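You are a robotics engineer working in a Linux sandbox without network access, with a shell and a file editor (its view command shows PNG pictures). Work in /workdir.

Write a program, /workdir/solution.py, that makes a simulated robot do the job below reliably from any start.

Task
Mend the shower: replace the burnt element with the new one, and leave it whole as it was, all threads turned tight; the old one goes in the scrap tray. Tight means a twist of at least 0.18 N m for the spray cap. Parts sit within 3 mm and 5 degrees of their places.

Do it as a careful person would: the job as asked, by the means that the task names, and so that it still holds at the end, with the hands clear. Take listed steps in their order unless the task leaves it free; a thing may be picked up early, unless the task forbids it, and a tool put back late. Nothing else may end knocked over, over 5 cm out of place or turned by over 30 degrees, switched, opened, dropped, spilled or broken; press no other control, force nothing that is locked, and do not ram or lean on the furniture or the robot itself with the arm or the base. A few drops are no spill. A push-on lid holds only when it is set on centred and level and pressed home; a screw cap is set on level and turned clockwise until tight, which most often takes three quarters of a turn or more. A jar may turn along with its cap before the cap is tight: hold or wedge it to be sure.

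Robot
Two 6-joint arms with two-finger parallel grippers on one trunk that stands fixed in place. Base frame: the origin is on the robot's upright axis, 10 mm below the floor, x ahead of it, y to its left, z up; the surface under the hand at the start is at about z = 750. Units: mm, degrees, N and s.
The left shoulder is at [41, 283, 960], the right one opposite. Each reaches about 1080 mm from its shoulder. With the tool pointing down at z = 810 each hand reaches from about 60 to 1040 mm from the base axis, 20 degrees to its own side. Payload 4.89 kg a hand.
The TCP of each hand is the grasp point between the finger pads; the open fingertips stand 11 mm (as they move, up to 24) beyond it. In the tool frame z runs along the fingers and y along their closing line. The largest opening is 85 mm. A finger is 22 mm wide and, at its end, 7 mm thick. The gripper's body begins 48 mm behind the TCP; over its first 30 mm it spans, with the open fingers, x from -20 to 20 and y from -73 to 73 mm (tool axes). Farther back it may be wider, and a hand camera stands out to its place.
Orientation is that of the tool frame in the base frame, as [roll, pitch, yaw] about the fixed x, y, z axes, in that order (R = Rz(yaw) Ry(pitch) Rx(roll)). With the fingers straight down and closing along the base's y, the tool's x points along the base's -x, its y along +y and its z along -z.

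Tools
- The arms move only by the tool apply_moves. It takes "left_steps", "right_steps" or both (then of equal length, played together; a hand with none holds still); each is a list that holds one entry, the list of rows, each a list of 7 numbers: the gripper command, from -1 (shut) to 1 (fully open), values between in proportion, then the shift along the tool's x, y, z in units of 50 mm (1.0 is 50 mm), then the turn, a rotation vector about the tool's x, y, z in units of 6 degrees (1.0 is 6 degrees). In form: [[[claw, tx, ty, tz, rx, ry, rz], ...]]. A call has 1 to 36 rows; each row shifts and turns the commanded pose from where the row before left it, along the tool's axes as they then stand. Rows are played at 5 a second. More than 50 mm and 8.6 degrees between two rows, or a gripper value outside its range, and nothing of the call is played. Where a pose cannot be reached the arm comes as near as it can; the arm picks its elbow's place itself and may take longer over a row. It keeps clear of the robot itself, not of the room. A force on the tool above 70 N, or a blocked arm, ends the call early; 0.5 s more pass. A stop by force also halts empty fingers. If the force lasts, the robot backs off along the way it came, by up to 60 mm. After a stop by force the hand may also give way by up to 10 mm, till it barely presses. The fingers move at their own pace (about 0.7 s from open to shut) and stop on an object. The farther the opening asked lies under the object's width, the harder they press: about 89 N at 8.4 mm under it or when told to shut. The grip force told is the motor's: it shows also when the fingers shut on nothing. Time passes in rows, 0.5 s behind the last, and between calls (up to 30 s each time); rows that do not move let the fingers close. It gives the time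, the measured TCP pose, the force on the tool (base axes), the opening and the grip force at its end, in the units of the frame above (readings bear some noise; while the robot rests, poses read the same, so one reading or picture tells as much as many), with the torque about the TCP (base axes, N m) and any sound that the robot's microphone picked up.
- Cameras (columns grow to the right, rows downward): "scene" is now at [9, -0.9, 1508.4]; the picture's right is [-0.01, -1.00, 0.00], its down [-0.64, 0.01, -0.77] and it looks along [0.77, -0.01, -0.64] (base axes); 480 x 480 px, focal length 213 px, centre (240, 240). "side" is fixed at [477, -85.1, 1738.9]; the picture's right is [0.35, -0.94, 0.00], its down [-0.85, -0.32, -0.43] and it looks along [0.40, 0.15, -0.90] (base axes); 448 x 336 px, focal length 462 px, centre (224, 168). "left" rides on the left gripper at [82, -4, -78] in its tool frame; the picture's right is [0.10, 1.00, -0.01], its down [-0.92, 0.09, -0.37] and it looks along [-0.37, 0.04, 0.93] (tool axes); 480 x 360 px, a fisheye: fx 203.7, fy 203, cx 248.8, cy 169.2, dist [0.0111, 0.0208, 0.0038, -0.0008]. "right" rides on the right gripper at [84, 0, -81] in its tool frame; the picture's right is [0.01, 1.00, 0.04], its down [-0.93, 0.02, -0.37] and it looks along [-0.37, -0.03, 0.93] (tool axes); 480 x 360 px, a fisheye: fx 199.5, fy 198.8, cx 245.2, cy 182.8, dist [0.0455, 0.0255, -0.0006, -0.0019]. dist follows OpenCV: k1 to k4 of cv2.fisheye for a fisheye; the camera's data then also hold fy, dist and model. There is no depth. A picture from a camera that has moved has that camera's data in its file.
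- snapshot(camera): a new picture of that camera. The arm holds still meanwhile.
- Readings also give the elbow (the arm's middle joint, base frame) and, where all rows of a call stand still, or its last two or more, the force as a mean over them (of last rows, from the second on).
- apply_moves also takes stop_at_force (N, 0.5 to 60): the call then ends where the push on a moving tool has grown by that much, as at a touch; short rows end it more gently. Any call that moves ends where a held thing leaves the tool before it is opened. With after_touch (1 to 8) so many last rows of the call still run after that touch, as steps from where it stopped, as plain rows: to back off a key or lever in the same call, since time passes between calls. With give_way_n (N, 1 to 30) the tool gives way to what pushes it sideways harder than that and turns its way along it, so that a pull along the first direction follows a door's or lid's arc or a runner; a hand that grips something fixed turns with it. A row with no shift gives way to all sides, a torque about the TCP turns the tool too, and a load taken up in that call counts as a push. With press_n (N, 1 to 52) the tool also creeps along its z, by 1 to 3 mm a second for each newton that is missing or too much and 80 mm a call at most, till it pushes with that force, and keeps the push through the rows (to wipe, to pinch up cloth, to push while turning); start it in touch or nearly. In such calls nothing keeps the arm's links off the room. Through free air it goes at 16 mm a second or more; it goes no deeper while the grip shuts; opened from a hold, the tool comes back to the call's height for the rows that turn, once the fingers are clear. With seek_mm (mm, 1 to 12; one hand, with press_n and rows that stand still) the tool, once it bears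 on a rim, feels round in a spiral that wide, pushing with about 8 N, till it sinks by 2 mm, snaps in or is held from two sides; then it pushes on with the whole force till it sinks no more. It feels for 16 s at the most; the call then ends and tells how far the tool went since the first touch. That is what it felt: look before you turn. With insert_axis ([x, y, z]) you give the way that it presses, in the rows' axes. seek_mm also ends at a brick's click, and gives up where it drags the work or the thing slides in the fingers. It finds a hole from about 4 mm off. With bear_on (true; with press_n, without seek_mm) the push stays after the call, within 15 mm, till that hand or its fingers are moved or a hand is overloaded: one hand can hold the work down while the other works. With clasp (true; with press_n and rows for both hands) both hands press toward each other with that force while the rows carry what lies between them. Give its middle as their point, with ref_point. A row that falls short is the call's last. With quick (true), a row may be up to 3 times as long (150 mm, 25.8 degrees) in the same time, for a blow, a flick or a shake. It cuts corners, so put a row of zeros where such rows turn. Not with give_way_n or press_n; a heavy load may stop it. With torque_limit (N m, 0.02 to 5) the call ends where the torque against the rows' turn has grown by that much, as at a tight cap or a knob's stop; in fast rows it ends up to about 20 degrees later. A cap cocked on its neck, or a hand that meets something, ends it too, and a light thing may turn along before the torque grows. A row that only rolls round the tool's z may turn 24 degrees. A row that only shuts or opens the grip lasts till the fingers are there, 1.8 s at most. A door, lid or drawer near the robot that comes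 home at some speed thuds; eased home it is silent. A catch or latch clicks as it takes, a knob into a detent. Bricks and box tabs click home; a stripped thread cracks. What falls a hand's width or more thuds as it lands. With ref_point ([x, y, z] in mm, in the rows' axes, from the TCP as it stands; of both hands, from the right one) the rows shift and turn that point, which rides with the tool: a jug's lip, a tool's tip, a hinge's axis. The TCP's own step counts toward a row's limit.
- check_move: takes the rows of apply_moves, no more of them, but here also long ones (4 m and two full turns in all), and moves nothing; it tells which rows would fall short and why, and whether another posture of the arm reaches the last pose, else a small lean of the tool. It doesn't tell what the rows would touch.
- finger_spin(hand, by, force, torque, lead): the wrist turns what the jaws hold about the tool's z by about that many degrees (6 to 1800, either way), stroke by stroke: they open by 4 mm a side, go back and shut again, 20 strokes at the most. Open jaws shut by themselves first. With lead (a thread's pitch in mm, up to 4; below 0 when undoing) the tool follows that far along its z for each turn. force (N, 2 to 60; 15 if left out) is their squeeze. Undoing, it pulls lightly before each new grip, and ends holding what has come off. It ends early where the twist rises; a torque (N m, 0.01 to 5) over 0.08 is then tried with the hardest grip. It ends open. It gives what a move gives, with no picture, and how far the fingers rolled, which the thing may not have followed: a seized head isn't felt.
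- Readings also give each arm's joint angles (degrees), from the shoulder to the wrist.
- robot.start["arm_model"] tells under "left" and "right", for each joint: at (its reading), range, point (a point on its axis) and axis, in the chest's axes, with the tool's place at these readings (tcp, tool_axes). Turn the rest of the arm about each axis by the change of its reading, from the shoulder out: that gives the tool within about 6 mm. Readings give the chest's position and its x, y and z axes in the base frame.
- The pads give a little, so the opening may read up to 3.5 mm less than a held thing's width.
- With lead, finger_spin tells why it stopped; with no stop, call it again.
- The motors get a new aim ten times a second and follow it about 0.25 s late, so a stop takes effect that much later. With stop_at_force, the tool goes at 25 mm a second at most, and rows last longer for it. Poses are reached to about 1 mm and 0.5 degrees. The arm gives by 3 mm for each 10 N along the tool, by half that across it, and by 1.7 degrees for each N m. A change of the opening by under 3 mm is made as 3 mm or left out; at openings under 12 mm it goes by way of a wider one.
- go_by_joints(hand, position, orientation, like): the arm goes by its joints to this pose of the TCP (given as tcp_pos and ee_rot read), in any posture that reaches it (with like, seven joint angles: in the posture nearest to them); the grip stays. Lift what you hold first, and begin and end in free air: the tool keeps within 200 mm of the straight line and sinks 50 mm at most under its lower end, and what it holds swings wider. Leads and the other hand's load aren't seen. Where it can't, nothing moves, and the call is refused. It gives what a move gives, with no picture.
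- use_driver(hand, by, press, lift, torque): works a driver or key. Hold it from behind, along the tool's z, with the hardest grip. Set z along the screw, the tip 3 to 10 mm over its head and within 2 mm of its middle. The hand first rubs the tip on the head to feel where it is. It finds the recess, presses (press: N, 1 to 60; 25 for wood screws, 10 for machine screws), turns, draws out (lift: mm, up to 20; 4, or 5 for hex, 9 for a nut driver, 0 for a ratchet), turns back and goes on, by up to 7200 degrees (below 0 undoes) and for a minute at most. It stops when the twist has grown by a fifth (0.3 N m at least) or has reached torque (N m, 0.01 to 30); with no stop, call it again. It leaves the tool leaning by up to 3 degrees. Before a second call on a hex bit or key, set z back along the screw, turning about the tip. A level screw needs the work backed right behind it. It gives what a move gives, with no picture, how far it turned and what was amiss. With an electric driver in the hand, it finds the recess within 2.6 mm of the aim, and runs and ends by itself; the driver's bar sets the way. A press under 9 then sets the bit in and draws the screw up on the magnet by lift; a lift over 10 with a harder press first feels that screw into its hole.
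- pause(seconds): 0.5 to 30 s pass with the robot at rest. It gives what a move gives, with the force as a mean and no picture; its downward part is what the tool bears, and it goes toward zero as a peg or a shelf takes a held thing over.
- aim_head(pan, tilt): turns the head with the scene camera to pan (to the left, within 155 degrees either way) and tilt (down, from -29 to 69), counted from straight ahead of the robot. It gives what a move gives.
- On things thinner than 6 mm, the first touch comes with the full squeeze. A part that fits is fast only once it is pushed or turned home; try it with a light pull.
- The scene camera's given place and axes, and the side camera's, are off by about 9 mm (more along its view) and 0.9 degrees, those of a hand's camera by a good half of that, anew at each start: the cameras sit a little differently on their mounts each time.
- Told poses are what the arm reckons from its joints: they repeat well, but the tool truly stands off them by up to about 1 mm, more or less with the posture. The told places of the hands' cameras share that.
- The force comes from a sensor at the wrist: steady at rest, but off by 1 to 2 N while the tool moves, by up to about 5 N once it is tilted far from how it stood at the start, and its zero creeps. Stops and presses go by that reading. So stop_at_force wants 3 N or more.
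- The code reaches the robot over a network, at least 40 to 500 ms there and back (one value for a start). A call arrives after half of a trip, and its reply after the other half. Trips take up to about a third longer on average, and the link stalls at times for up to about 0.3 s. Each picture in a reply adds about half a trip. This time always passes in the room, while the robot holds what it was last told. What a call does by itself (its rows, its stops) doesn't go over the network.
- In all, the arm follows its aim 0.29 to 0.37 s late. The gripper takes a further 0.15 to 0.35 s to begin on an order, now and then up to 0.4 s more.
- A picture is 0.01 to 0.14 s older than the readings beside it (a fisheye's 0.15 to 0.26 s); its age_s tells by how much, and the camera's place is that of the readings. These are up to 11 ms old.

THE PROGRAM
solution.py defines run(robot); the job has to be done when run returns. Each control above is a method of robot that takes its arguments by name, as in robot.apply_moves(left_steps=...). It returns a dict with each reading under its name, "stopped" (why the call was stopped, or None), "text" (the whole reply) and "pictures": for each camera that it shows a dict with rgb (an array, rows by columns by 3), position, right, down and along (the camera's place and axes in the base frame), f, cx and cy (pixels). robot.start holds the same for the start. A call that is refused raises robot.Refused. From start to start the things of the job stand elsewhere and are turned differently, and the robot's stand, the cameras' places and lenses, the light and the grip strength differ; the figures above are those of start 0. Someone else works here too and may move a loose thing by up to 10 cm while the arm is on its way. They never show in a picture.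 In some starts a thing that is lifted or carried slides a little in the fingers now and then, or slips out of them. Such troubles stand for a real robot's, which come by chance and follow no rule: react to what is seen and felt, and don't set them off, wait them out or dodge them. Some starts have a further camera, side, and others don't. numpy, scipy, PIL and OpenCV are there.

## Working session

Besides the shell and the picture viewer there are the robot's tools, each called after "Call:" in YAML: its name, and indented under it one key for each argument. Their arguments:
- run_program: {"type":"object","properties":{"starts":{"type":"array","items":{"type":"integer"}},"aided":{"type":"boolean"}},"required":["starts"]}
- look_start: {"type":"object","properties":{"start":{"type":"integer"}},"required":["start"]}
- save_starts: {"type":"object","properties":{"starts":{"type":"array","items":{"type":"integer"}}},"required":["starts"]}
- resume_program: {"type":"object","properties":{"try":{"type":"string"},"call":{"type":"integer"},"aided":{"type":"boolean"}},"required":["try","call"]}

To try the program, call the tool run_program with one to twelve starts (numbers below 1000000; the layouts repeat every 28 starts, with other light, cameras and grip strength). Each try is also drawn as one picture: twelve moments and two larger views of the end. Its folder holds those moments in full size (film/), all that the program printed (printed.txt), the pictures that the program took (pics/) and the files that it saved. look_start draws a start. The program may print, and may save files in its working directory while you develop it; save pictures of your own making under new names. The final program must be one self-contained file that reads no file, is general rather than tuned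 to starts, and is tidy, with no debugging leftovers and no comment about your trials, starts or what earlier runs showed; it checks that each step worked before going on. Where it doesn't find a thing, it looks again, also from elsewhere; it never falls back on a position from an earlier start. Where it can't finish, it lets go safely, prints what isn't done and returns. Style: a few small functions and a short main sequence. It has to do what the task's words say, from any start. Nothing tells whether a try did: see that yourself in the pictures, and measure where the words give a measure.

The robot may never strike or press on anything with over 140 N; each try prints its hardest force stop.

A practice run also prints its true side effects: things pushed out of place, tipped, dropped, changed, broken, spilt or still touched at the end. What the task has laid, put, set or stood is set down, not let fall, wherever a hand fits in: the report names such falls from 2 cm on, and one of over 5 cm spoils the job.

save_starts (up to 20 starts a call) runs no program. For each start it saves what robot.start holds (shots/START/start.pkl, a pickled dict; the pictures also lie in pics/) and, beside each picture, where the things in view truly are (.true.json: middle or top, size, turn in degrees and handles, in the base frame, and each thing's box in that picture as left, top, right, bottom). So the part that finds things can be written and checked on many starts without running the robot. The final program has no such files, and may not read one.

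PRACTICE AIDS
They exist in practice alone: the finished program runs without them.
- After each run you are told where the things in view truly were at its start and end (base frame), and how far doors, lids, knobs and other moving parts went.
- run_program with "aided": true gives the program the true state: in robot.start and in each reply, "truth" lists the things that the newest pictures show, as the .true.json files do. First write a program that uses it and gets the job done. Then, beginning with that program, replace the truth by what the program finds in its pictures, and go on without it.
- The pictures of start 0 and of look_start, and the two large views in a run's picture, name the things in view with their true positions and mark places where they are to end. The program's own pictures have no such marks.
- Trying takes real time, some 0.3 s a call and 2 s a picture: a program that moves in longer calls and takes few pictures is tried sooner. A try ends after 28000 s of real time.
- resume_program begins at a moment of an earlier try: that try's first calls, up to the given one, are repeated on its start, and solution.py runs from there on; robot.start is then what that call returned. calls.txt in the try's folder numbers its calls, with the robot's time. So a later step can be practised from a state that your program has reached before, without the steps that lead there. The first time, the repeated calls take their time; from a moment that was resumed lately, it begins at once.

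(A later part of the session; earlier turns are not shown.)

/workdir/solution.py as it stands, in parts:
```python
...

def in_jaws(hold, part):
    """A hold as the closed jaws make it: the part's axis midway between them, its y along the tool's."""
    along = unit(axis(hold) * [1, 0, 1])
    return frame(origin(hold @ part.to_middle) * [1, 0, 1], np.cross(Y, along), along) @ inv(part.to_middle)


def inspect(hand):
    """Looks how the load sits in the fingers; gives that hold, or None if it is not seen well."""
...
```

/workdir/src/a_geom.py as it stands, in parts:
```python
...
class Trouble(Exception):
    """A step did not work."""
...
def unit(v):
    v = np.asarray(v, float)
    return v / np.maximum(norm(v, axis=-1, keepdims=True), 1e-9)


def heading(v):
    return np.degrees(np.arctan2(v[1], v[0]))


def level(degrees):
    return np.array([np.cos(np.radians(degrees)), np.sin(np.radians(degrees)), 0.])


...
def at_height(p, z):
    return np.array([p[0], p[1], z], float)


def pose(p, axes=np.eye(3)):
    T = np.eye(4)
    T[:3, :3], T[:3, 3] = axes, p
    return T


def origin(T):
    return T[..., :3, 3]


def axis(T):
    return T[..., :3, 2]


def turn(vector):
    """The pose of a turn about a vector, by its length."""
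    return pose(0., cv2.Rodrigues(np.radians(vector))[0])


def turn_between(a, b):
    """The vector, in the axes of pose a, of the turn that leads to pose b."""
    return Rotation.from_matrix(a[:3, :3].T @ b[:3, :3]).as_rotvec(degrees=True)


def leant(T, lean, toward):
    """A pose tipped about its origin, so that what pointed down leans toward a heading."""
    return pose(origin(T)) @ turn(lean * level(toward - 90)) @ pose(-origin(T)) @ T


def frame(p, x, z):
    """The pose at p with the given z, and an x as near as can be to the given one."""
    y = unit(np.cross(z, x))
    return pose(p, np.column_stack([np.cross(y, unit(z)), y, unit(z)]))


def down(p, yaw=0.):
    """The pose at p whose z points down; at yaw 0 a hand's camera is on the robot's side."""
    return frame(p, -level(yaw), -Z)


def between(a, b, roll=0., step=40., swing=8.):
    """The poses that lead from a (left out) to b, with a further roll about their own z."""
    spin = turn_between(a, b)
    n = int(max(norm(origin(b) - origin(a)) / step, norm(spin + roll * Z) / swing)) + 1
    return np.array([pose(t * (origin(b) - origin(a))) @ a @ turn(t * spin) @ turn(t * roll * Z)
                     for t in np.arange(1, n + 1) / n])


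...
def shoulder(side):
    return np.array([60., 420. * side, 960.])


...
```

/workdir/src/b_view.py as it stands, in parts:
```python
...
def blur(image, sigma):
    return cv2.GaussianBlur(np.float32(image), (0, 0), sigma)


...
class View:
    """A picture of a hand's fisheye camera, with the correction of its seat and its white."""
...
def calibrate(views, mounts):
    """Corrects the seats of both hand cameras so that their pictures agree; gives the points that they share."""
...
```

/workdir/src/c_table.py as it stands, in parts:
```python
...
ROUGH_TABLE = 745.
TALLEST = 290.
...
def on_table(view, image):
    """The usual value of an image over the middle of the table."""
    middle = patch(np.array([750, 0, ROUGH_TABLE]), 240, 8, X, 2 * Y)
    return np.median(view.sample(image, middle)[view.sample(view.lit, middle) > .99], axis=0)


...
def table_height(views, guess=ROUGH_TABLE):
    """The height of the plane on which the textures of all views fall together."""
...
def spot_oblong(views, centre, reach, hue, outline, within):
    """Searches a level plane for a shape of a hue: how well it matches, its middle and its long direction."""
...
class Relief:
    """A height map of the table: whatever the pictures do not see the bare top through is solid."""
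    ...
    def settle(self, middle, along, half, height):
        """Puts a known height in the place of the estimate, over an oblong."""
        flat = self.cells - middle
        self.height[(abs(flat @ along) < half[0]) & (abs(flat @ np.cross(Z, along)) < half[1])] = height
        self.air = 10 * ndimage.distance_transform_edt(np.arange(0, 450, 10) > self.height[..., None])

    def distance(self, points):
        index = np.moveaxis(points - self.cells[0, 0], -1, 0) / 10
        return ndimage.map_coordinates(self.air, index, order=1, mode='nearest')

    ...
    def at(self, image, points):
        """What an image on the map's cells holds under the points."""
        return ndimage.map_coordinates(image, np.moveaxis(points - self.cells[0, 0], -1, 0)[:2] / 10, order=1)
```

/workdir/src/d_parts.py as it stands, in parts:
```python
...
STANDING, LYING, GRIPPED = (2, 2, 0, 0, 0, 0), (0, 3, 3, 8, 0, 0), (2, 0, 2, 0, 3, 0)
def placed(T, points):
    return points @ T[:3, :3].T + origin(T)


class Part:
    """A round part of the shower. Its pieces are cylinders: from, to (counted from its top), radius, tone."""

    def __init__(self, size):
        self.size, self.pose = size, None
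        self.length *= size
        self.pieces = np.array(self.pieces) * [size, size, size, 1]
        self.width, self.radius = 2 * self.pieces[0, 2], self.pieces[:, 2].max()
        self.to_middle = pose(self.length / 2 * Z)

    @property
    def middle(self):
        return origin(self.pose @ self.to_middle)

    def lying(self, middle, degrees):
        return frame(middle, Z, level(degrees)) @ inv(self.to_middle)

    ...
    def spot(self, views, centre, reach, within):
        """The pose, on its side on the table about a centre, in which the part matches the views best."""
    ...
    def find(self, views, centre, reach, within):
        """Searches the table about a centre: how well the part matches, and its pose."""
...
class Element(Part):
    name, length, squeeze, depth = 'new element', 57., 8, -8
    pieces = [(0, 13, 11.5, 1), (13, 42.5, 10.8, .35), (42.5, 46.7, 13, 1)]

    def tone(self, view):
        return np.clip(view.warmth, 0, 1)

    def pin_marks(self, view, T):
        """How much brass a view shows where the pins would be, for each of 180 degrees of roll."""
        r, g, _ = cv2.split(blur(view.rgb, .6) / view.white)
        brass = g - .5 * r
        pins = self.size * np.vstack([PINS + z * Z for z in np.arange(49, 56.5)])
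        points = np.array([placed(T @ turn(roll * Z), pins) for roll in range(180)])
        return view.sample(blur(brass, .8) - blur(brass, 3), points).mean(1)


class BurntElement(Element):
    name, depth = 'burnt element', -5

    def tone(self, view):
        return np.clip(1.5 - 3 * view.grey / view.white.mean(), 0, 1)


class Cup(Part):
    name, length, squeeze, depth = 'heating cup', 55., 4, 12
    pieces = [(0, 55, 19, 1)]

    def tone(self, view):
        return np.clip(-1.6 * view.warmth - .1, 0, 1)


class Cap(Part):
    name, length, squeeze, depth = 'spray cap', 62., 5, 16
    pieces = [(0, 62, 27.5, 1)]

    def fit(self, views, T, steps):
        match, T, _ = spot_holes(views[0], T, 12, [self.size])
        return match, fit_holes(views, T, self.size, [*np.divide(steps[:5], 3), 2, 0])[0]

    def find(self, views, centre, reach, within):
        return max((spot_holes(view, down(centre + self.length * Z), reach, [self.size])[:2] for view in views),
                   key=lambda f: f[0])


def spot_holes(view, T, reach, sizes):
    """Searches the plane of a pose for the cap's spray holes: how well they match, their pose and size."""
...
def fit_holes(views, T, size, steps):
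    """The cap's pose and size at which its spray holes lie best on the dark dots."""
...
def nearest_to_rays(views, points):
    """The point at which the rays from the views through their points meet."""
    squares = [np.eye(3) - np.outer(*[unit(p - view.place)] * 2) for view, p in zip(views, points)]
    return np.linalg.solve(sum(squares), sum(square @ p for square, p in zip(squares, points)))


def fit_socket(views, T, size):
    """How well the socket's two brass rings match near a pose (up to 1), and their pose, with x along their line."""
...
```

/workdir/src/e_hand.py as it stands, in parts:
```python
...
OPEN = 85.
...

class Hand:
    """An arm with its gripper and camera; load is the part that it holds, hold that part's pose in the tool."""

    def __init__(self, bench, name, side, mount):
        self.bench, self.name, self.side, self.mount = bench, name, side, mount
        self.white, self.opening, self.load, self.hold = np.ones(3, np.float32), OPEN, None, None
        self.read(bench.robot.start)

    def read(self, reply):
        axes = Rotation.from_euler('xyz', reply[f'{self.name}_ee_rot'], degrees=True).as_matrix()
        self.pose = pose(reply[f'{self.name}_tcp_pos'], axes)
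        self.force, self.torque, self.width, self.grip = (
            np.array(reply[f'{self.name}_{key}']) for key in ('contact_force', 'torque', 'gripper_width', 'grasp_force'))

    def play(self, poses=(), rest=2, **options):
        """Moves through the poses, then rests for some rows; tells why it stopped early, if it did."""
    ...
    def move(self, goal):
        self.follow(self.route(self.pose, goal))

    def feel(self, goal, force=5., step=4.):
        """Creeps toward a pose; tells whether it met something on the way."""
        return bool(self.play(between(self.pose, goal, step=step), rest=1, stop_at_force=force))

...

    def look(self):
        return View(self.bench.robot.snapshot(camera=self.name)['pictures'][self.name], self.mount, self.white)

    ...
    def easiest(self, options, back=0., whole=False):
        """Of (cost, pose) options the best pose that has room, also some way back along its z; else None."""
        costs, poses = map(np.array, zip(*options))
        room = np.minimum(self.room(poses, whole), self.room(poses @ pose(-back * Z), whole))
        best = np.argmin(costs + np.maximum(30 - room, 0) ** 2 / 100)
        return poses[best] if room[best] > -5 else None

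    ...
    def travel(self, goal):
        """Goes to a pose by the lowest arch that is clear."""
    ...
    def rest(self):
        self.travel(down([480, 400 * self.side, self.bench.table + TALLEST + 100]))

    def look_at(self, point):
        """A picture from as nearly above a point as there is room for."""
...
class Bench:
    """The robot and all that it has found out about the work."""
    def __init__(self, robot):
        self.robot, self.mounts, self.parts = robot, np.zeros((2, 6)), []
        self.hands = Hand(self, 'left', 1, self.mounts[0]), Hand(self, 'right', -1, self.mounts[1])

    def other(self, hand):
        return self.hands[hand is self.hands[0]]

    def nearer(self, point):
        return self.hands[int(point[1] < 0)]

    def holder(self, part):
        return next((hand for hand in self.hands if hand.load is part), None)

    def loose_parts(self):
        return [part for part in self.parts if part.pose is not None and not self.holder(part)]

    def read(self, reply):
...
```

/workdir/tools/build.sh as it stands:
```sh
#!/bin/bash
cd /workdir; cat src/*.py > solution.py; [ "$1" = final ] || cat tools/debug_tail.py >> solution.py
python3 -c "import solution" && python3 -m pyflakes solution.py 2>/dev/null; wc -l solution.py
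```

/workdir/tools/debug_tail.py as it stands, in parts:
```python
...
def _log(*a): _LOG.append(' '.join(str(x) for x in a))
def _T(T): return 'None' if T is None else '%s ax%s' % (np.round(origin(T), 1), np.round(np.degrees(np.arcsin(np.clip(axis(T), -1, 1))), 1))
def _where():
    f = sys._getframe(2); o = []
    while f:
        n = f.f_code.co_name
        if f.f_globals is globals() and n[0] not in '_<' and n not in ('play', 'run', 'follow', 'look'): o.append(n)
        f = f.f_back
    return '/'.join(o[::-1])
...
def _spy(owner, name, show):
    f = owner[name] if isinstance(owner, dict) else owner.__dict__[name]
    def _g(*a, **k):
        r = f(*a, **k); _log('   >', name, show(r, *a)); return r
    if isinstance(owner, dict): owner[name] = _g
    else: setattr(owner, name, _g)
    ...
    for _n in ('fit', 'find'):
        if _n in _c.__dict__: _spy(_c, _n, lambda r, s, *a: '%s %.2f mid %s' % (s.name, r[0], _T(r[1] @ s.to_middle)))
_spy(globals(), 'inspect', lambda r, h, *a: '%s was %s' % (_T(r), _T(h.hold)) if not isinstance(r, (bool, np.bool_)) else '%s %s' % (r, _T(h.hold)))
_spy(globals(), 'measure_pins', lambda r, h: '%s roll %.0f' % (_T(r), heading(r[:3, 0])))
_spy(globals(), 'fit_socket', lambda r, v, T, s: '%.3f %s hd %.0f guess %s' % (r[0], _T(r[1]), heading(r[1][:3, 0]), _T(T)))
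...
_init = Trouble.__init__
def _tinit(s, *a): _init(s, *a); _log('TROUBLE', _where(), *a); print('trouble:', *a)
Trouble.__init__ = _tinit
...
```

View /workdir/v/a.png

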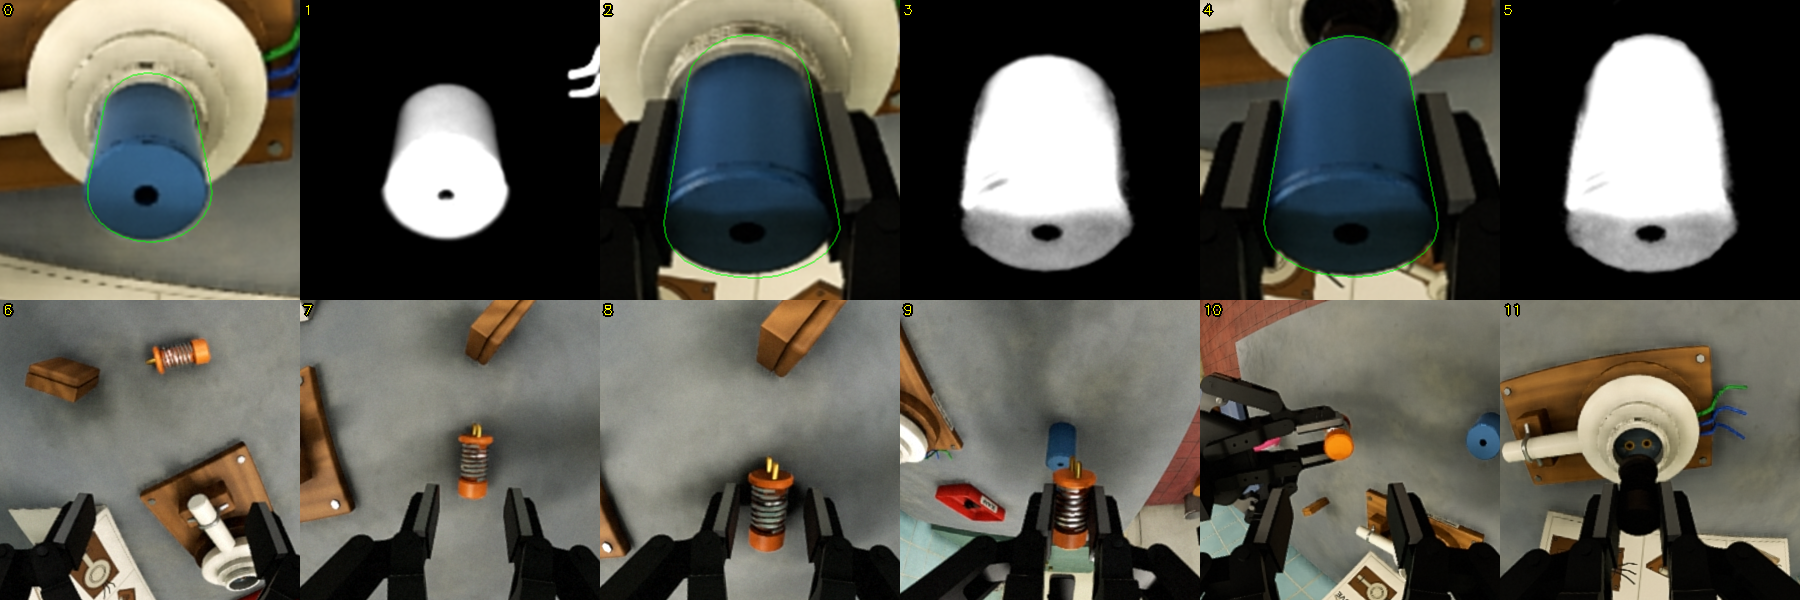

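```bash
cd /workdir && cp -r src src_v1 && python3 - <<'E'
s=open('src/d_parts.py').read()
s=s.replace('''    """A round part of the shower. Its pieces are cylinders: from, to (counted from its top), radius, tone."""

    def __init__(self, size):
        self.size, self.pose = size, None
        self.length *= size
''','''    """A round part of the shower, made of cylinders: from, to (counted from its top), radius, tone.

    In its seat its top stands `rise` over the socket. A hand takes it from above with the TCP `depth` under its top,
    or crosswise at its `waist`, and shuts by `squeeze` under its width."""

    def __init__(self, size):
        self.size, self.pose = size, None
        self.length, self.rise, self.waist = size * np.array([self.length, self.rise, self.waist])
''')
s=s.replace("name, length, squeeze, depth = 'new element', 57., 8, -8","name, length, rise, waist, depth, squeeze = 'new element', 57, 48.6, 29.5, -10.5, 20")
s=s.replace("name, depth = 'burnt element', -5","name = 'burnt element'")
s=s.replace("name, length, squeeze, depth = 'heating cup', 55., 4, 12","name, length, rise, waist, depth, squeeze = 'heating cup', 55, 55, 38, 12, 4")
s=s.replace("name, length, squeeze, depth = 'spray cap', 62., 5, 16","name, length, rise, waist, depth, squeeze = 'spray cap', 63, 62.6, 42, 16, 5")
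s=s.replace("pieces = [(0, 62, 27.5, 1)]","pieces = [(0, 63, 27.5, 1)]")
s=s.replace("np.clip(-1.6 * view.warmth - .1, 0, 1)","np.clip(-3 * view.warmth - .4, 0, 1)")
open('src/d_parts.py','w').write(s)

s=open('src/e_hand.py').read()
old=s[s.index("    def feel("):s.index("    def look(self)")]
new='''    def feel(self, goal, force=4., step=4.):
        """Creeps toward a pose; tells whether it met something on the way."""
        return bool(self.play(between(self.pose, goal, step=step), rest=1, stop_at_force=force))

    def lower(self, goal, beyond):
        """Creeps down to a pose and a little beyond; tells whether the load came to bear."""
        return self.feel(pose(6 * Z) @ goal) or self.feel(pose(-beyond * Z) @ goal, step=1.2)

    def draw_back(self, by=50):
        self.move(self.pose @ pose(-by * Z))

    def jaws(self, opening):
        self.opening = min(opening, OPEN)
        self.play(rest=3)

    def grasp(self, part):
        self.jaws(part.width - part.squeeze)
        if self.grip < 5 or not part.width - 6 < self.width < 2 * part.radius + 4:
            self.let_go(part)
            raise Trouble(f'the fingers did not get hold of the {part.name}')
        self.load, self.hold = part, in_jaws(inv(self.pose) @ part.pose, part)

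    def take(self, part, grip):
        """Feels its way to a pose with the open fingers, and shuts them on the part."""
        if not self.feel(grip, 5):
            self.move(grip)
        if norm(origin(self.pose - grip)) > 4:
            self.draw_back()
            raise Trouble(f'the fingers did not get around the {part.name}')
        self.grasp(part)

    def release(self, part):
        self.load = None
        self.jaws(2 * part.radius + 14)

    def let_go(self, part):
        self.release(part)
        self.draw_back()

    @property
    def by_top(self):
        return axis(self.hold)[2] > .7

'''
s=s.replace(old,new)
s=s.replace('''class Hand:''','''def in_jaws(hold, part):
    """A hold as the closed jaws make it: the part's axis midway between them, its y along the tool's."""
    along = unit(axis(hold) * [1, 0, 1])
    return frame(origin(hold @ part.to_middle) * [1, 0, 1], np.cross(Y, along), along) @ inv(part.to_middle)


class Hand:''')
s=s.replace('''        self.travel(down([480, 400 * self.side, self.bench.table + TALLEST + 100]))
''','''        aside = down([480, 400 * self.side, ROUGH_TABLE + TALLEST + 90])
        if norm(origin(aside - self.pose)) > 5:
            self.travel(aside)
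''')
s=s.replace('''    def other(self, hand):''','''    def seat(self, part):
        return self.socket @ pose(-part.rise * Z)

    def other(self, hand):''')
s=s.replace('''np.zeros((2, 6)), []
''','''np.zeros((2, 6)), []
        self.standpoints = itertools.cycle([(0, 0, 0), (-40, 25, 20), (-70, -15, 40)])
''')
open('src/e_hand.py','w').write(s)
E
cat > src/f_handling.py <<'E'


# ---------------------------------------------------------------- finding and handling the parts

SURVEY = [(640, 130, 1120, 25, 0, 0), (810, 150, 1100, 0, -8, 0), (880, 300, 1100, -90, 15, 0),
          (900, 480, 1110, -140, 20, 0), (780, 480, 1110, 0, 35, 90), (600, 330, 1130, 0, 40, -90)]
MATCH = .6


def survey(bench):
    """Pictures of the whole table from both hands, taken high above it and each time from other places."""
    views, shift = [], np.array(next(bench.standpoints))
    for (*place, yaw, lean, toward), hand in itertools.product(SURVEY, bench.hands):
        hand.move(leant(down((place + shift) * [1, hand.side, 1], hand.side * yaw), lean, hand.side * toward))
        views.append(hand.look())
    return views


def locate(bench, part):
    """Finds a part on the table: near where it was, else by a new survey."""
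    for _ in range(4):
        if part.pose is None:
            for hand in bench.hands:
                hand.rest()
            part.pose = part.find(survey(bench), np.array([750, 0, bench.table]), 680, bench.relief.within)[1]
        place = at_height(part.middle, bench.table)
        hand = bench.nearer(place)
        bench.other(hand).rest()
        match, found = part.find([hand.look_at(part.middle)], place, 150, bench.relief.within)
        part.pose = found if match > MATCH else None
        if match > MATCH and norm((part.middle - place)[:2]) < 35:
            return
    raise Trouble(f'the {part.name} was not found')


def grip_on(hand, part, slant=1.):
    """The best pose in which to take a part, or None: from above if it stands, else across its waist.

    The slant limits how far the hand may hang over the top of a lying part."""
    if axis(part.pose)[2] < -.9:
        place = origin(part.pose) - part.depth * Z
        return hand.easiest([(abs(yaw) / 60, down(place, yaw)) for yaw in range(-170, 180, 10)], 60)
    options, waist = [], origin(part.pose @ pose(part.waist * Z))
    for way, lean, toward in itertools.product((1, -1), range(0, 28, 4), range(0, 360, 30)):
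        z = axis(leant(down(waist), lean, toward))
        T = frame(waist, way * axis(part.pose), z)
        if z @ axis(part.pose) < slant:
            cost = lean / 5 + 10 * abs(T[2, 1]) + T[0, 0] / 2 + (way < 0)
            options.append((cost, T @ pose(-(14 + abs(T[2, :2]) @ [9, 18]) * Z)))
    return hand.easiest(options, 50)


def pick(hand, part, grip):
    """Takes a part off the table, after a last look at it from just above."""
    stands = axis(part.pose)[2] < -.9
    hand.bench.other(hand).rest()
    hand.opening = min(2 * part.radius + (36 if stands else 16), OPEN)
    hand.travel(grip @ pose(-55 * Z))
    for back in (35, 0):
        match, seen = part.fit([hand.look()], part.pose, STANDING if stands else LYING)
        if match < MATCH or norm(origin(seen - part.pose)) > 12:
            raise Trouble(f'the {part.name} is no longer where it was')
        grip, part.pose = (pose(origin(seen - part.pose)) if stands else seen @ inv(part.pose)) @ grip, seen
        hand.move(grip @ pose(-35 * Z))
    hand.take(part, grip)
    hand.draw_back()


def inspect(hand):
    """Looks whether the load has slid in the fingers, and if so takes note of its new hold."""
    part = hand.load
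    if not isinstance(part, BurntElement):
        match, seen = part.fit([hand.look()], part.pose, GRIPPED)
        ends = np.array([0 * Z, part.length * Z])
        if match > MATCH and norm(placed(seen, ends) - placed(part.pose, ends), axis=1).max() > 2:
            hand.hold = in_jaws(inv(hand.pose) @ seen, part)
            return True
    return False


def bring(hand, target, height):
    """Carries the load to a height over a pose; gives the tool's pose that would put it there."""
    hand.travel(pose(height * Z) @ target @ inv(hand.hold))
    if inspect(hand):
        hand.move(pose(height * Z) @ target @ inv(hand.hold))
    return target @ inv(hand.hold)


def free_spots(bench, wish):
    """(cost, place) for places on the table that are well clear of all things, cheaper near a wish."""
    relief = bench.relief
    gap = 10 * ndimage.distance_transform_edt((relief.height == 0) & (blur(relief.plainness, 1.5) > .4))
    for part in bench.loose_parts():
        gap = np.minimum(gap, norm((relief.cells - part.middle)[..., :2], axis=-1) - part.radius)
    cost = norm((relief.cells - wish)[..., :2], axis=-1) / 80 - np.minimum(gap, 130) / 15 - np.minimum(relief.inland, 150) / 25
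    fit = ((gap > 50) & (relief.inland > 70))[::3, ::3]
    return sorted(zip(cost[::3, ::3][fit], relief.cells[::3, ::3][fit]), key=lambda spot: spot[0])


def attitudes(hand):
    """(cost, pose) for the ways in which a hand can put its load down at the origin."""
    part = hand.load
    if not hand.by_top:
        flip = turn(180 * Z * (hand.hold[2, 0] > 0))
        return [(abs(way - 180) / 90, part.lying(part.radius * Z, way) @ flip) for way in range(0, 360, 30)]
    if isinstance(part, Element):
        return [((55 - lean) / 5, leant(down(22 * level(way) + 2 * Z, way + roll), lean, way) @ pose(-part.length * Z))
                for lean in (55, 45, 35) for way in range(0, 360, 20) for roll in (180, 150, -150)]
    return [(abs(yaw) / 60, down(part.length * Z, yaw)) for yaw in (0, -45, 45, -90, 90)]


def resting_pose(hand, spots):
    """The best pose in which a hand can leave its load at one of some (cost, place), or None."""
    ways = [(cost, T @ inv(hand.hold)) for cost, T in attitudes(hand)]
    goal = hand.easiest([(cost + more, pose(place) @ T) for cost, place in spots[:80] for more, T in ways], 60)
    return None if goal is None else goal @ hand.hold


def set_down(hand, spots):
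    """Lowers the load at the best of some places until it bears, lets go and draws back."""
    part, target = hand.load, resting_pose(hand, spots)
    if target is None:
        raise Trouble(f'there is no room to set the {part.name} down')
    if not hand.lower(bring(hand, target, 40), 12) or norm(origin(part.pose - target)) > 15:
        hand.move(pose(40 * Z) @ hand.pose)
        raise Trouble(f'the {part.name} did not come to rest where it should')
    hand.let_go(part)


def park(hand):
    """Leaves the load on a free place on the hand's own side."""
    set_down(hand, free_spots(hand.bench, np.array([660, hand.bench.socket[1, 3] + 220 * hand.side, 0])))


def pass_over_table(hand):
    """Leaves the load where the other hand can take it with ease."""
    far_shoulder = shoulder(-hand.side)
    spots = free_spots(hand.bench, np.array([600, 0, 0]))
    set_down(hand, [(cost, place) for cost, place in spots if norm((place - far_shoulder)[:2]) < 850])


def facing(hand, place, lean, roll=0.):
    """A tool pose that leans toward the other hand; at a roll of 90 the camera is underneath."""
    return leant(down(place), lean, -90 * hand.side) @ turn(roll * hand.side * Z)


def meeting_place(bench):
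    """Where over the table the hands can meet: the lowest place that has room for both arms."""
    def cost(place):
        room = min(hand.room(np.array([facing(hand, place, lean, roll) @ pose(-back * Z) for lean in (45, 57)
                                       for roll in (-90, 0, 90) for back in (20, 100)]), False).min()
                   for hand in bench.hands)
        room = min(room, bench.relief.distance(place[None])[0] - 50)
        return place[2] + 20 * max(25 - room, 0) + 2 * max(130 - bench.relief.at(bench.relief.inland, place[None])[0], 0)

    return min((np.array([x, y, bench.table + z]) for x in (620, 560, 500, 440) for y in (0, -60, 60)
                for z in range(140, 380, 40)), key=cost)


def hand_over(giver, taker):
    """Passes the load between a hand that has it across its waist and one that has it by its top."""
    part, place = giver.load, meeting_place(giver.bench)
    by_top, across = (giver, taker) if giver.by_top else (taker, giver)
    target = facing(by_top, place, 45) @ pose(-part.waist * Z)
    grips = {by_top: target @ pose(min(part.depth, 0) * Z),
             across: facing(across, place, 45, -90 if axis(giver.hold)[0] < -.7 else 90) @ pose(-14 * Z)}
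    target = frame(origin(target), np.cross(grips[giver][:3, 1], axis(target)), axis(target))
    taker.rest()
    bring(giver, target, 0)
    taker.opening = min(2 * part.radius + 18, OPEN)
    taker.travel(grips[taker] @ pose(-70 * Z))
    taker.look()
    taker.take(part, grips[taker])
    giver.release(part)
    giver.draw_back(80)


def fetch(bench, part):
    """Gets a part into the working hand, held by its top."""
    worker, helper = bench.worker, bench.other(bench.worker)
    for _ in range(6):
        hand = bench.holder(part)
        if hand is None:
            locate(bench, part)
            first = worker if axis(part.pose)[2] < -.9 else helper
            grips = [(hand, grip_on(hand, part, slant)) for hand, slant in ((first, .1), (worker, 1), (helper, 1))]
            hand, grip = next((choice for choice in grips if choice[1] is not None), (None, None))
            if hand is None:
                raise Trouble(f'there is no room to take the {part.name}')
            pick(hand, part, grip)
        elif hand is worker and hand.by_top:
            return
        elif hand is helper and not hand.by_top and axis(hand.hold)[2] < .2:
            hand_over(helper, worker)
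        else:
            pass_over_table(hand)
    raise Trouble(f'the {part.name} could not be taken by its top')


def measure_pins(hand):
    """Shows the element to the other camera from opposite sides; gives the roll of its pins and corrects its hold."""
    part, other, place = hand.load, hand.bench.other(hand), meeting_place(hand.bench)
    flange = pose(part.pieces[-1, 1] * Z)
    inspect(hand)
    other.opening = OPEN
    centres, marks = [], 0
    for roll in (-90, 90):
        hand.travel(facing(hand, place, 57, roll) @ pose(-(hand.hold @ flange)[2, 3] * Z))
        other.travel(facing(other, place, 57, 90) @ pose(-80 * Z))
        other.move(facing(other, place, 57, 90) @ pose(-32 * Z))
        view = other.look()
        other.draw_back()
        match, seen = part.fit([view], part.pose, STANDING)
        centres.append(origin(inv(hand.pose) @ seen))
        marks = marks + part.pin_marks(view, seen)
    other.rest()
    hand.hold = pose(np.mean(centres, axis=0), hand.hold[:3, :3])
    return np.argmax(marks)
E
cat > src/g_job.py <<'E'


# ---------------------------------------------------------------- work at the shower

PITCH = 2.5
TIGHT = .45


def free_yaws(hand, top):
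    """The widest range of yaw, up to 240 degrees, through which a hand on the cap has room to turn."""
    yaws = np.arange(-200, 201, 10)
    room = np.min([hand.room(np.array([down(top + h * Z, yaw) for yaw in yaws]), False) for h in (-20, 40)], axis=0)
    spans = [(a, b) for a in range(len(yaws)) for b in range(a + 6, min(a + 25, len(yaws)))]
    a, b = max(spans, key=lambda s: s[1] - s[0] + min(room[s[0]:s[1] + 1].min(), 12) - abs(sum(s) - 40) / 20)
    return yaws[a], yaws[b]


def look_around(bench, place, sides=(1, 0, -1)):
    """Pictures of the shower from some sides, with the working hand at a place over it."""
    hand, views = bench.worker, []
    bench.other(hand).rest()
    hand.opening = OPEN
    for side in sides:
        hand.travel(down(place, np.mean(bench.yaws) + side * min(np.ptp(bench.yaws) / 2, 90)))
        views.append(hand.look())
    return views


def height_in_shower(bench, part):
    """Looks how far a part stands over its seat in the shower; None if it is not there."""
    seat = bench.seat(part)
    match, seen = part.fit(look_around(bench, origin(seat) + 40 * Z, (1, -1)), seat, (0, 0, 2, 0, 0, 0))
    if match > MATCH:
        part.pose = seen
        return seen[2, 3] - seat[2, 3]


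def check_seated(bench, part):
    height = height_in_shower(bench, part)
    if height is None or abs(height) > 3:
        raise Trouble(f'the {part.name} is not in its seat')


def reach_in(bench, part, yaw):
    """Takes hold of a part that stands in the shower."""
    hand = bench.worker
    part.pose = down(at_height(origin(bench.socket), part.pose[2, 3]), yaw)
    hand.opening = min(part.width + 28, OPEN)
    hand.travel(part.pose @ pose(-38 * Z))
    hand.take(part, part.pose @ pose(part.depth * Z))


def lift_out(hand, force):
    """Pulls the load up and clear of the shower."""
    part = hand.load
    if hand.feel(pose((hand.bench.seat(part)[2, 3] + part.rise - part.pose[2, 3]) * Z) @ hand.pose, force, 3):
        hand.let_go(part)
        raise Trouble(f'the {part.name} is stuck')


def holds_fast(hand):
    """Tries the load with a light pull."""
    return hand.feel(pose(7 * Z) @ hand.pose, 5, 1)


def twist(hand, by, **options):
    """Turns the hand about the shower's axis, following the thread; tells whether it was stopped."""
    centre, angles = origin(hand.bench.socket), np.linspace(0, by, int(abs(by) / 7.5) + 2)[1:]
    return hand.play([pose(centre + PITCH * a / 360 * Z) @ turn(a * Z) @ pose(-centre) @ hand.pose for a in angles],
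                     **options)


def regrip(hand, yaw):
    part = hand.load
    top = down(at_height(origin(hand.bench.socket), part.pose[2, 3]), yaw)
    hand.release(part)
    hand.move(top @ pose(part.depth * Z))
    part.pose = top
    hand.grasp(part)


def unscrew(bench):
    """Turns the cap until it comes free, and lifts it off."""
    hand, (first, last) = bench.worker, bench.yaws
    reach_in(bench, bench.cap, first)
    for _ in range(0, 1800, last - first):
        twist(hand, last - first)
        if not holds_fast(hand):
            break
        regrip(hand, first)
    lift_out(hand, 10)


def tighten(hand):
    """Turns the cap on by small steps until the wrist feels that it is tight."""
    regrip(hand, np.mean(hand.bench.yaws))
    slack = hand.torque[2]
    for _ in range(25):
        twist(hand, -.8)
        if hand.torque[2] - slack > TIGHT:
            return True
    return False


def roomiest(hand, targets):
    """Of some poses of the load in the shower, the one that leaves the hand the most room."""
    poses = np.array(targets) @ inv(hand.hold)
    room = np.min([hand.room(pose(h * Z) @ poses, False) for h in (0, 50)], axis=0)
    turns = [norm(turn_between(down(Z, np.mean(hand.bench.yaws)), T)) for T in poses]
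    return targets[np.argmax(np.minimum(room, 15) - np.array(turns) / 60)]


# ---------------------------------------------------------------- the steps of the job

def survey_table(bench):
    """find the shower and the tray"""
    views = survey(bench)
    for k, hand in enumerate(bench.hands):
        hand.white[:] = np.median([on_table(view, view.rgb) for view in views[k::2]], axis=0)
    views += [View(bench.robot.start['pictures'][hand.name], hand.mount, hand.white) for hand in bench.hands]
    points = calibrate(views, bench.mounts)
    bench.views, bench.table = views, table_height(views)
    bench.relief = relief = Relief(views, points, bench.table)
    centre = np.array([800, 0, bench.table])
    is_board, board, along = spot_oblong(views, centre + 12 * Z, 700, 31, off_board, relief.within)
    is_tray, bench.tray, tray_along = spot_oblong(views, centre + 25 * Z, 700, 3, off_tray, relief.within)
    if is_board < .25 or is_tray < .4:
        raise Trouble('the shower or the tray was not seen')
    bench.socket = down(at_height(board + 36 * along, bench.table + 72))
    relief.settle(bench.tray, tray_along, (110, 88), 35)
    relief.settle(board + 22 * along, along, (160, 92), 25)
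    relief.settle(board - 40 * along, along, (80, 30), 70)
    relief.settle(board + 36 * along, along, (52, 52), 85)
    bench.worker = bench.nearer(origin(bench.socket))


def measure_shower(bench):
    """measure the shower"""
    hand, top = bench.worker, pose(Cap.rise * Z) @ bench.socket
    bench.other(hand).rest()
    match, top, size = spot_holes(hand.look_at(origin(top)), top, 50, np.arange(.88, 1.13, .04))
    if match < MATCH:
        survey_table(bench)
        raise Trouble('the spray cap was not seen')
    bench.yaws = free_yaws(hand, origin(top))
    views = look_around(bench, origin(top) + 40 * Z)
    tops = [origin(spot_holes(view, top, 20, size + np.array([-.03, 0, .03]))[1]) for view in views]
    calibrate(bench.views + views, bench.mounts)
    bench.table = table_height(bench.views, bench.table)
    _, top, size = spot_holes(views[1], down(nearest_to_rays(views, tops)), 6, np.arange(.86, 1.15, .02))
    top, size = fit_holes(views, top, size, [.5, .5, .8, 0, 0, 2, .01])
    bench.parts = bench.cap, bench.cup, bench.burnt, bench.new = [kind(size) for kind in (Cap, Cup, BurntElement, Element)]
    bench.cap.pose, bench.socket = top, down(origin(top) - bench.cap.rise * Z)
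    bench.new.pose = bench.new.find(bench.views, np.array([750, 0, bench.table]), 680, bench.relief.within)[1]


def remove_cap(bench):
    """unscrew the spray cap"""
    hand, cap = bench.worker, bench.cap
    if not hand.load and height_in_shower(bench, cap) is not None:
        unscrew(bench)
    if hand.load:
        park(hand)
        bench.table = cap.pose[2, 3] - cap.length
    else:
        locate(bench, cap)


def remove_cup(bench):
    """lift the heating cup off"""
    hand, cup = bench.worker, bench.cup
    if not hand.load and height_in_shower(bench, cup) is not None:
        reach_in(bench, cup, np.mean(bench.yaws))
        lift_out(hand, 25)
    if hand.load:
        park(hand)
    else:
        locate(bench, cup)


def pull_burnt(bench):
    """pull the burnt element out"""
    bench.burnt.pose = bench.seat(bench.burnt)
    look_around(bench, origin(bench.burnt.pose) + 40 * Z, (1, -1))
    reach_in(bench, bench.burnt, np.mean(bench.yaws))
    lift_out(bench.worker, 60)


def scrap_burnt(bench):
    """lay the burnt element in the scrap tray"""
    hand = bench.holder(bench.burnt)
    if resting_pose(hand, [(0, at_height(bench.tray, bench.table + 4))]) is None:
        hand_over(hand, bench.other(hand))
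        hand.rest()
        hand = bench.other(hand)
    for _ in range(3):
        was = bench.tray
        match, bench.tray, _ = spot_oblong([hand.look_at(was + 30 * Z)], was, 260, 3, off_tray, bench.relief.within)
        if norm(bench.tray - was) < 20:
            break
    set_down(hand, [(0, at_height(bench.tray, bench.table + 4))])
    hand.look_at(bench.tray)


def measure_socket(bench):
    """find the socket's holes"""
    match, socket = fit_socket(look_around(bench, origin(bench.socket) + 60 * Z), bench.socket, bench.new.size)
    if match < MATCH:
        raise Trouble('the socket was not seen')
    bench.socket = socket


def fit_element(bench):
    """plug the new element in"""
    hand, new = bench.worker, bench.new
    fetch(bench, new)
    pins = measure_pins(hand)
    goal = bring(hand, roomiest(hand, [bench.seat(new) @ turn((roll - pins) * Z) for roll in (0, 180)]), 38)
    hand.lower(pose(8 * Z) @ goal, 11)
    if hand.pose[2, 3] > goal[2, 3] + 4:
        hand.play(rest=10, press_n=10, seek_mm=4)
    if hand.pose[2, 3] < goal[2, 3] + 4:
        for push in (30, 52):
            hand.play(rest=10, press_n=push)
            if 'snap' in hand.heard:
                break
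        hand.play(rest=5, press_n=1)
    if not holds_fast(hand):
        lift_out(hand, 30)
        raise Trouble('the new element did not go home')
    hand.let_go(new)
    check_seated(bench, new)


def fit_cup(bench):
    """put the heating cup back"""
    hand, cup = bench.worker, bench.cup
    fetch(bench, cup)
    goal = bring(hand, down(origin(bench.seat(cup)), np.mean(bench.yaws)), cup.length + 10)
    hand.lower(pose(12 * Z) @ goal, 18)
    if hand.pose[2, 3] > goal[2, 3] + 4:
        hand.play(rest=10, press_n=8, seek_mm=4)
    if hand.pose[2, 3] > goal[2, 3] + 4:
        lift_out(hand, 25)
        raise Trouble('the heating cup did not go down into its seat')
    hand.let_go(cup)
    check_seated(bench, cup)


def fit_cap(bench):
    """screw the spray cap on"""
    hand, cap, (first, last) = bench.worker, bench.cap, bench.yaws
    fetch(bench, cap)
    goal = bring(hand, down(origin(bench.seat(cap)), last), cap.length + 10)
    hand.lower(pose(12 * Z) @ goal, 12)
    for _ in range(0, 1500, last - first):
        if twist(hand, first - last, press_n=5, torque_limit=.3):
            break
        regrip(hand, last)
    tight = tighten(hand)
    hand.let_go(cap)
    check_seated(bench, cap)
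    if not tight:
        raise Trouble('the spray cap did not get tight')


def stand_clear(bench):
    """take the hands away"""
    for hand in bench.hands:
        if hand.load:
            park(hand)
        if hand.pose[2, 3] < ROUGH_TABLE + TALLEST:
            hand.rest()


STEPS = (survey_table, measure_shower, remove_cap, remove_cup, pull_burnt, scrap_burnt, measure_socket,
         fit_element, fit_cup, fit_cap)


def attempt(step, bench, tries=2):
    """Does a step, beginning it anew after a trouble; tells whether it got done."""
    for _ in range(tries):
        try:
            step(bench)
            return True
        except (Trouble, bench.robot.Refused) as trouble:
            print(f'Trying to {step.__doc__}: {trouble}.')
    return False


def run(robot):
    bench = Bench(robot)
    left_over = list(itertools.dropwhile(lambda step: attempt(step, bench), STEPS))
    attempt(stand_clear, bench)
    print('Not done: ' + ', '.join(step.__doc__ for step in left_over) if left_over else 'The shower is mended.')
E
python3 - <<'E'
s=open('/workdir/tools/debug_tail.py').read()
s=s.replace('''_spy(globals(), 'measure_pins', lambda r, h: '%s roll %.0f' % (_T(r), heading(r[:3, 0])))''','''_spy(globals(), 'measure_pins', lambda r, h: '%s roll %s' % (_T(h.hold), r))
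_spy(globals(), 'height_in_shower', lambda r, b, p: '%s %s' % (p.name, r))''')
s=s.replace("_log('TROUBLE', _where(), *a); print('trouble:', *a)","_log('TROUBLE', _where(), *a)")
s=s.replace("""lambda r, s, *a: '%s %.2f mid %s' % (s.name, r[0], _T(r[1] @ s.to_middle)))""","""lambda r, s, v, T, *a: '%s %.2f mid %s' % (s.name, r[0], _T(r[1] @ s.to_middle)) + (' d %s %s' % (np.round(origin(inv(T @ s.to_middle) @ r[1] @ s.to_middle), 1), np.round(turn_between(T, r[1]), 1)) if np.ndim(T) == 2 else ''))""")
open('/workdir/tools/debug_tail.py','w').write(s)
E
tools/build.sh
```

```text
1366 solution.py
```

Call:
run_program:
  starts: [11,2]
  aided: true

```text
start 11: the program ran to its end; ended at 729 s after 329 calls; force stops 0; side effects: none; picture: runs/016_start11/film.png
truly, at the start (base frame, mm): new element middle [818.0, -179.0, 743.0], turned -117.0 degrees; spray cap middle [850.0, 71.0, 827.0], turned -86.0 degrees; scrap top [838.0, 360.0, 735.0], turned -70.0 degrees; cotton pad pack middle [777.0, -392.0, 824.0], turned 50.0 degrees; wooden block middle [907.0, -214.0, 759.0], turned 41.0 degrees
truly, at the end (base frame, mm): new element middle [850.0, 71.0, 816.0], turned -88.0 degrees; spray cap middle [850.0, 71.0, 827.0], turned -100.0 degrees; burnt element middle [839.0, 367.0, 747.0], turned 106.0 degrees; scrap top [838.0, 360.0, 735.0], turned -70.0 degrees; cotton pad pack middle [777.0, -392.0, 824.0], turned 50.0 degrees
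Trying to plug the new element in: the new element did not go home.
The shower is mended.
calls 329 real 497 s cpu 21 s

start 2: the program ran to its end; ended at 360 s after 146 calls; force stops 0; side effects: none; picture: runs/016_start2/film.png
truly, at the start (base frame, mm): new element middle [760.0, -206.0, 749.0], turned -154.0 degrees; spray cap middle [851.0, -123.0, 846.0], turned 25.0 degrees; scrap top [802.0, 158.0, 740.0], turned -88.0 degrees; hand soap bottle middle [624.0, -318.0, 863.0], turned -139.0 degrees; glued pipe middle [637.0, -50.0, 790.0], turned 29.0 degrees
truly, at the end (base frame, mm): heating cup middle [840.0, -591.0, 765.0], turned -83.0 degrees; new element middle [760.0, -206.0, 749.0], turned -154.0 degrees; spray cap middle [720.0, -501.0, 768.0], turned -96.0 degrees; burnt element middle [800.0, 163.0, 753.0], turned 67.0 degrees; scrap top [802.0, 158.0, 740.0], turned -88.0 degrees; hand soap bottle middle [624.0, -318.0, 863.0], turned -139.0 degrees
Trying to plug the new element in: there is no room to take the new element.
Trying to plug the new element in: there is no room to take the new element.
Not done: plug the new element in, put the heating cup back, screw the spray cap on
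calls 146 real 233 s cpu 18 s
```

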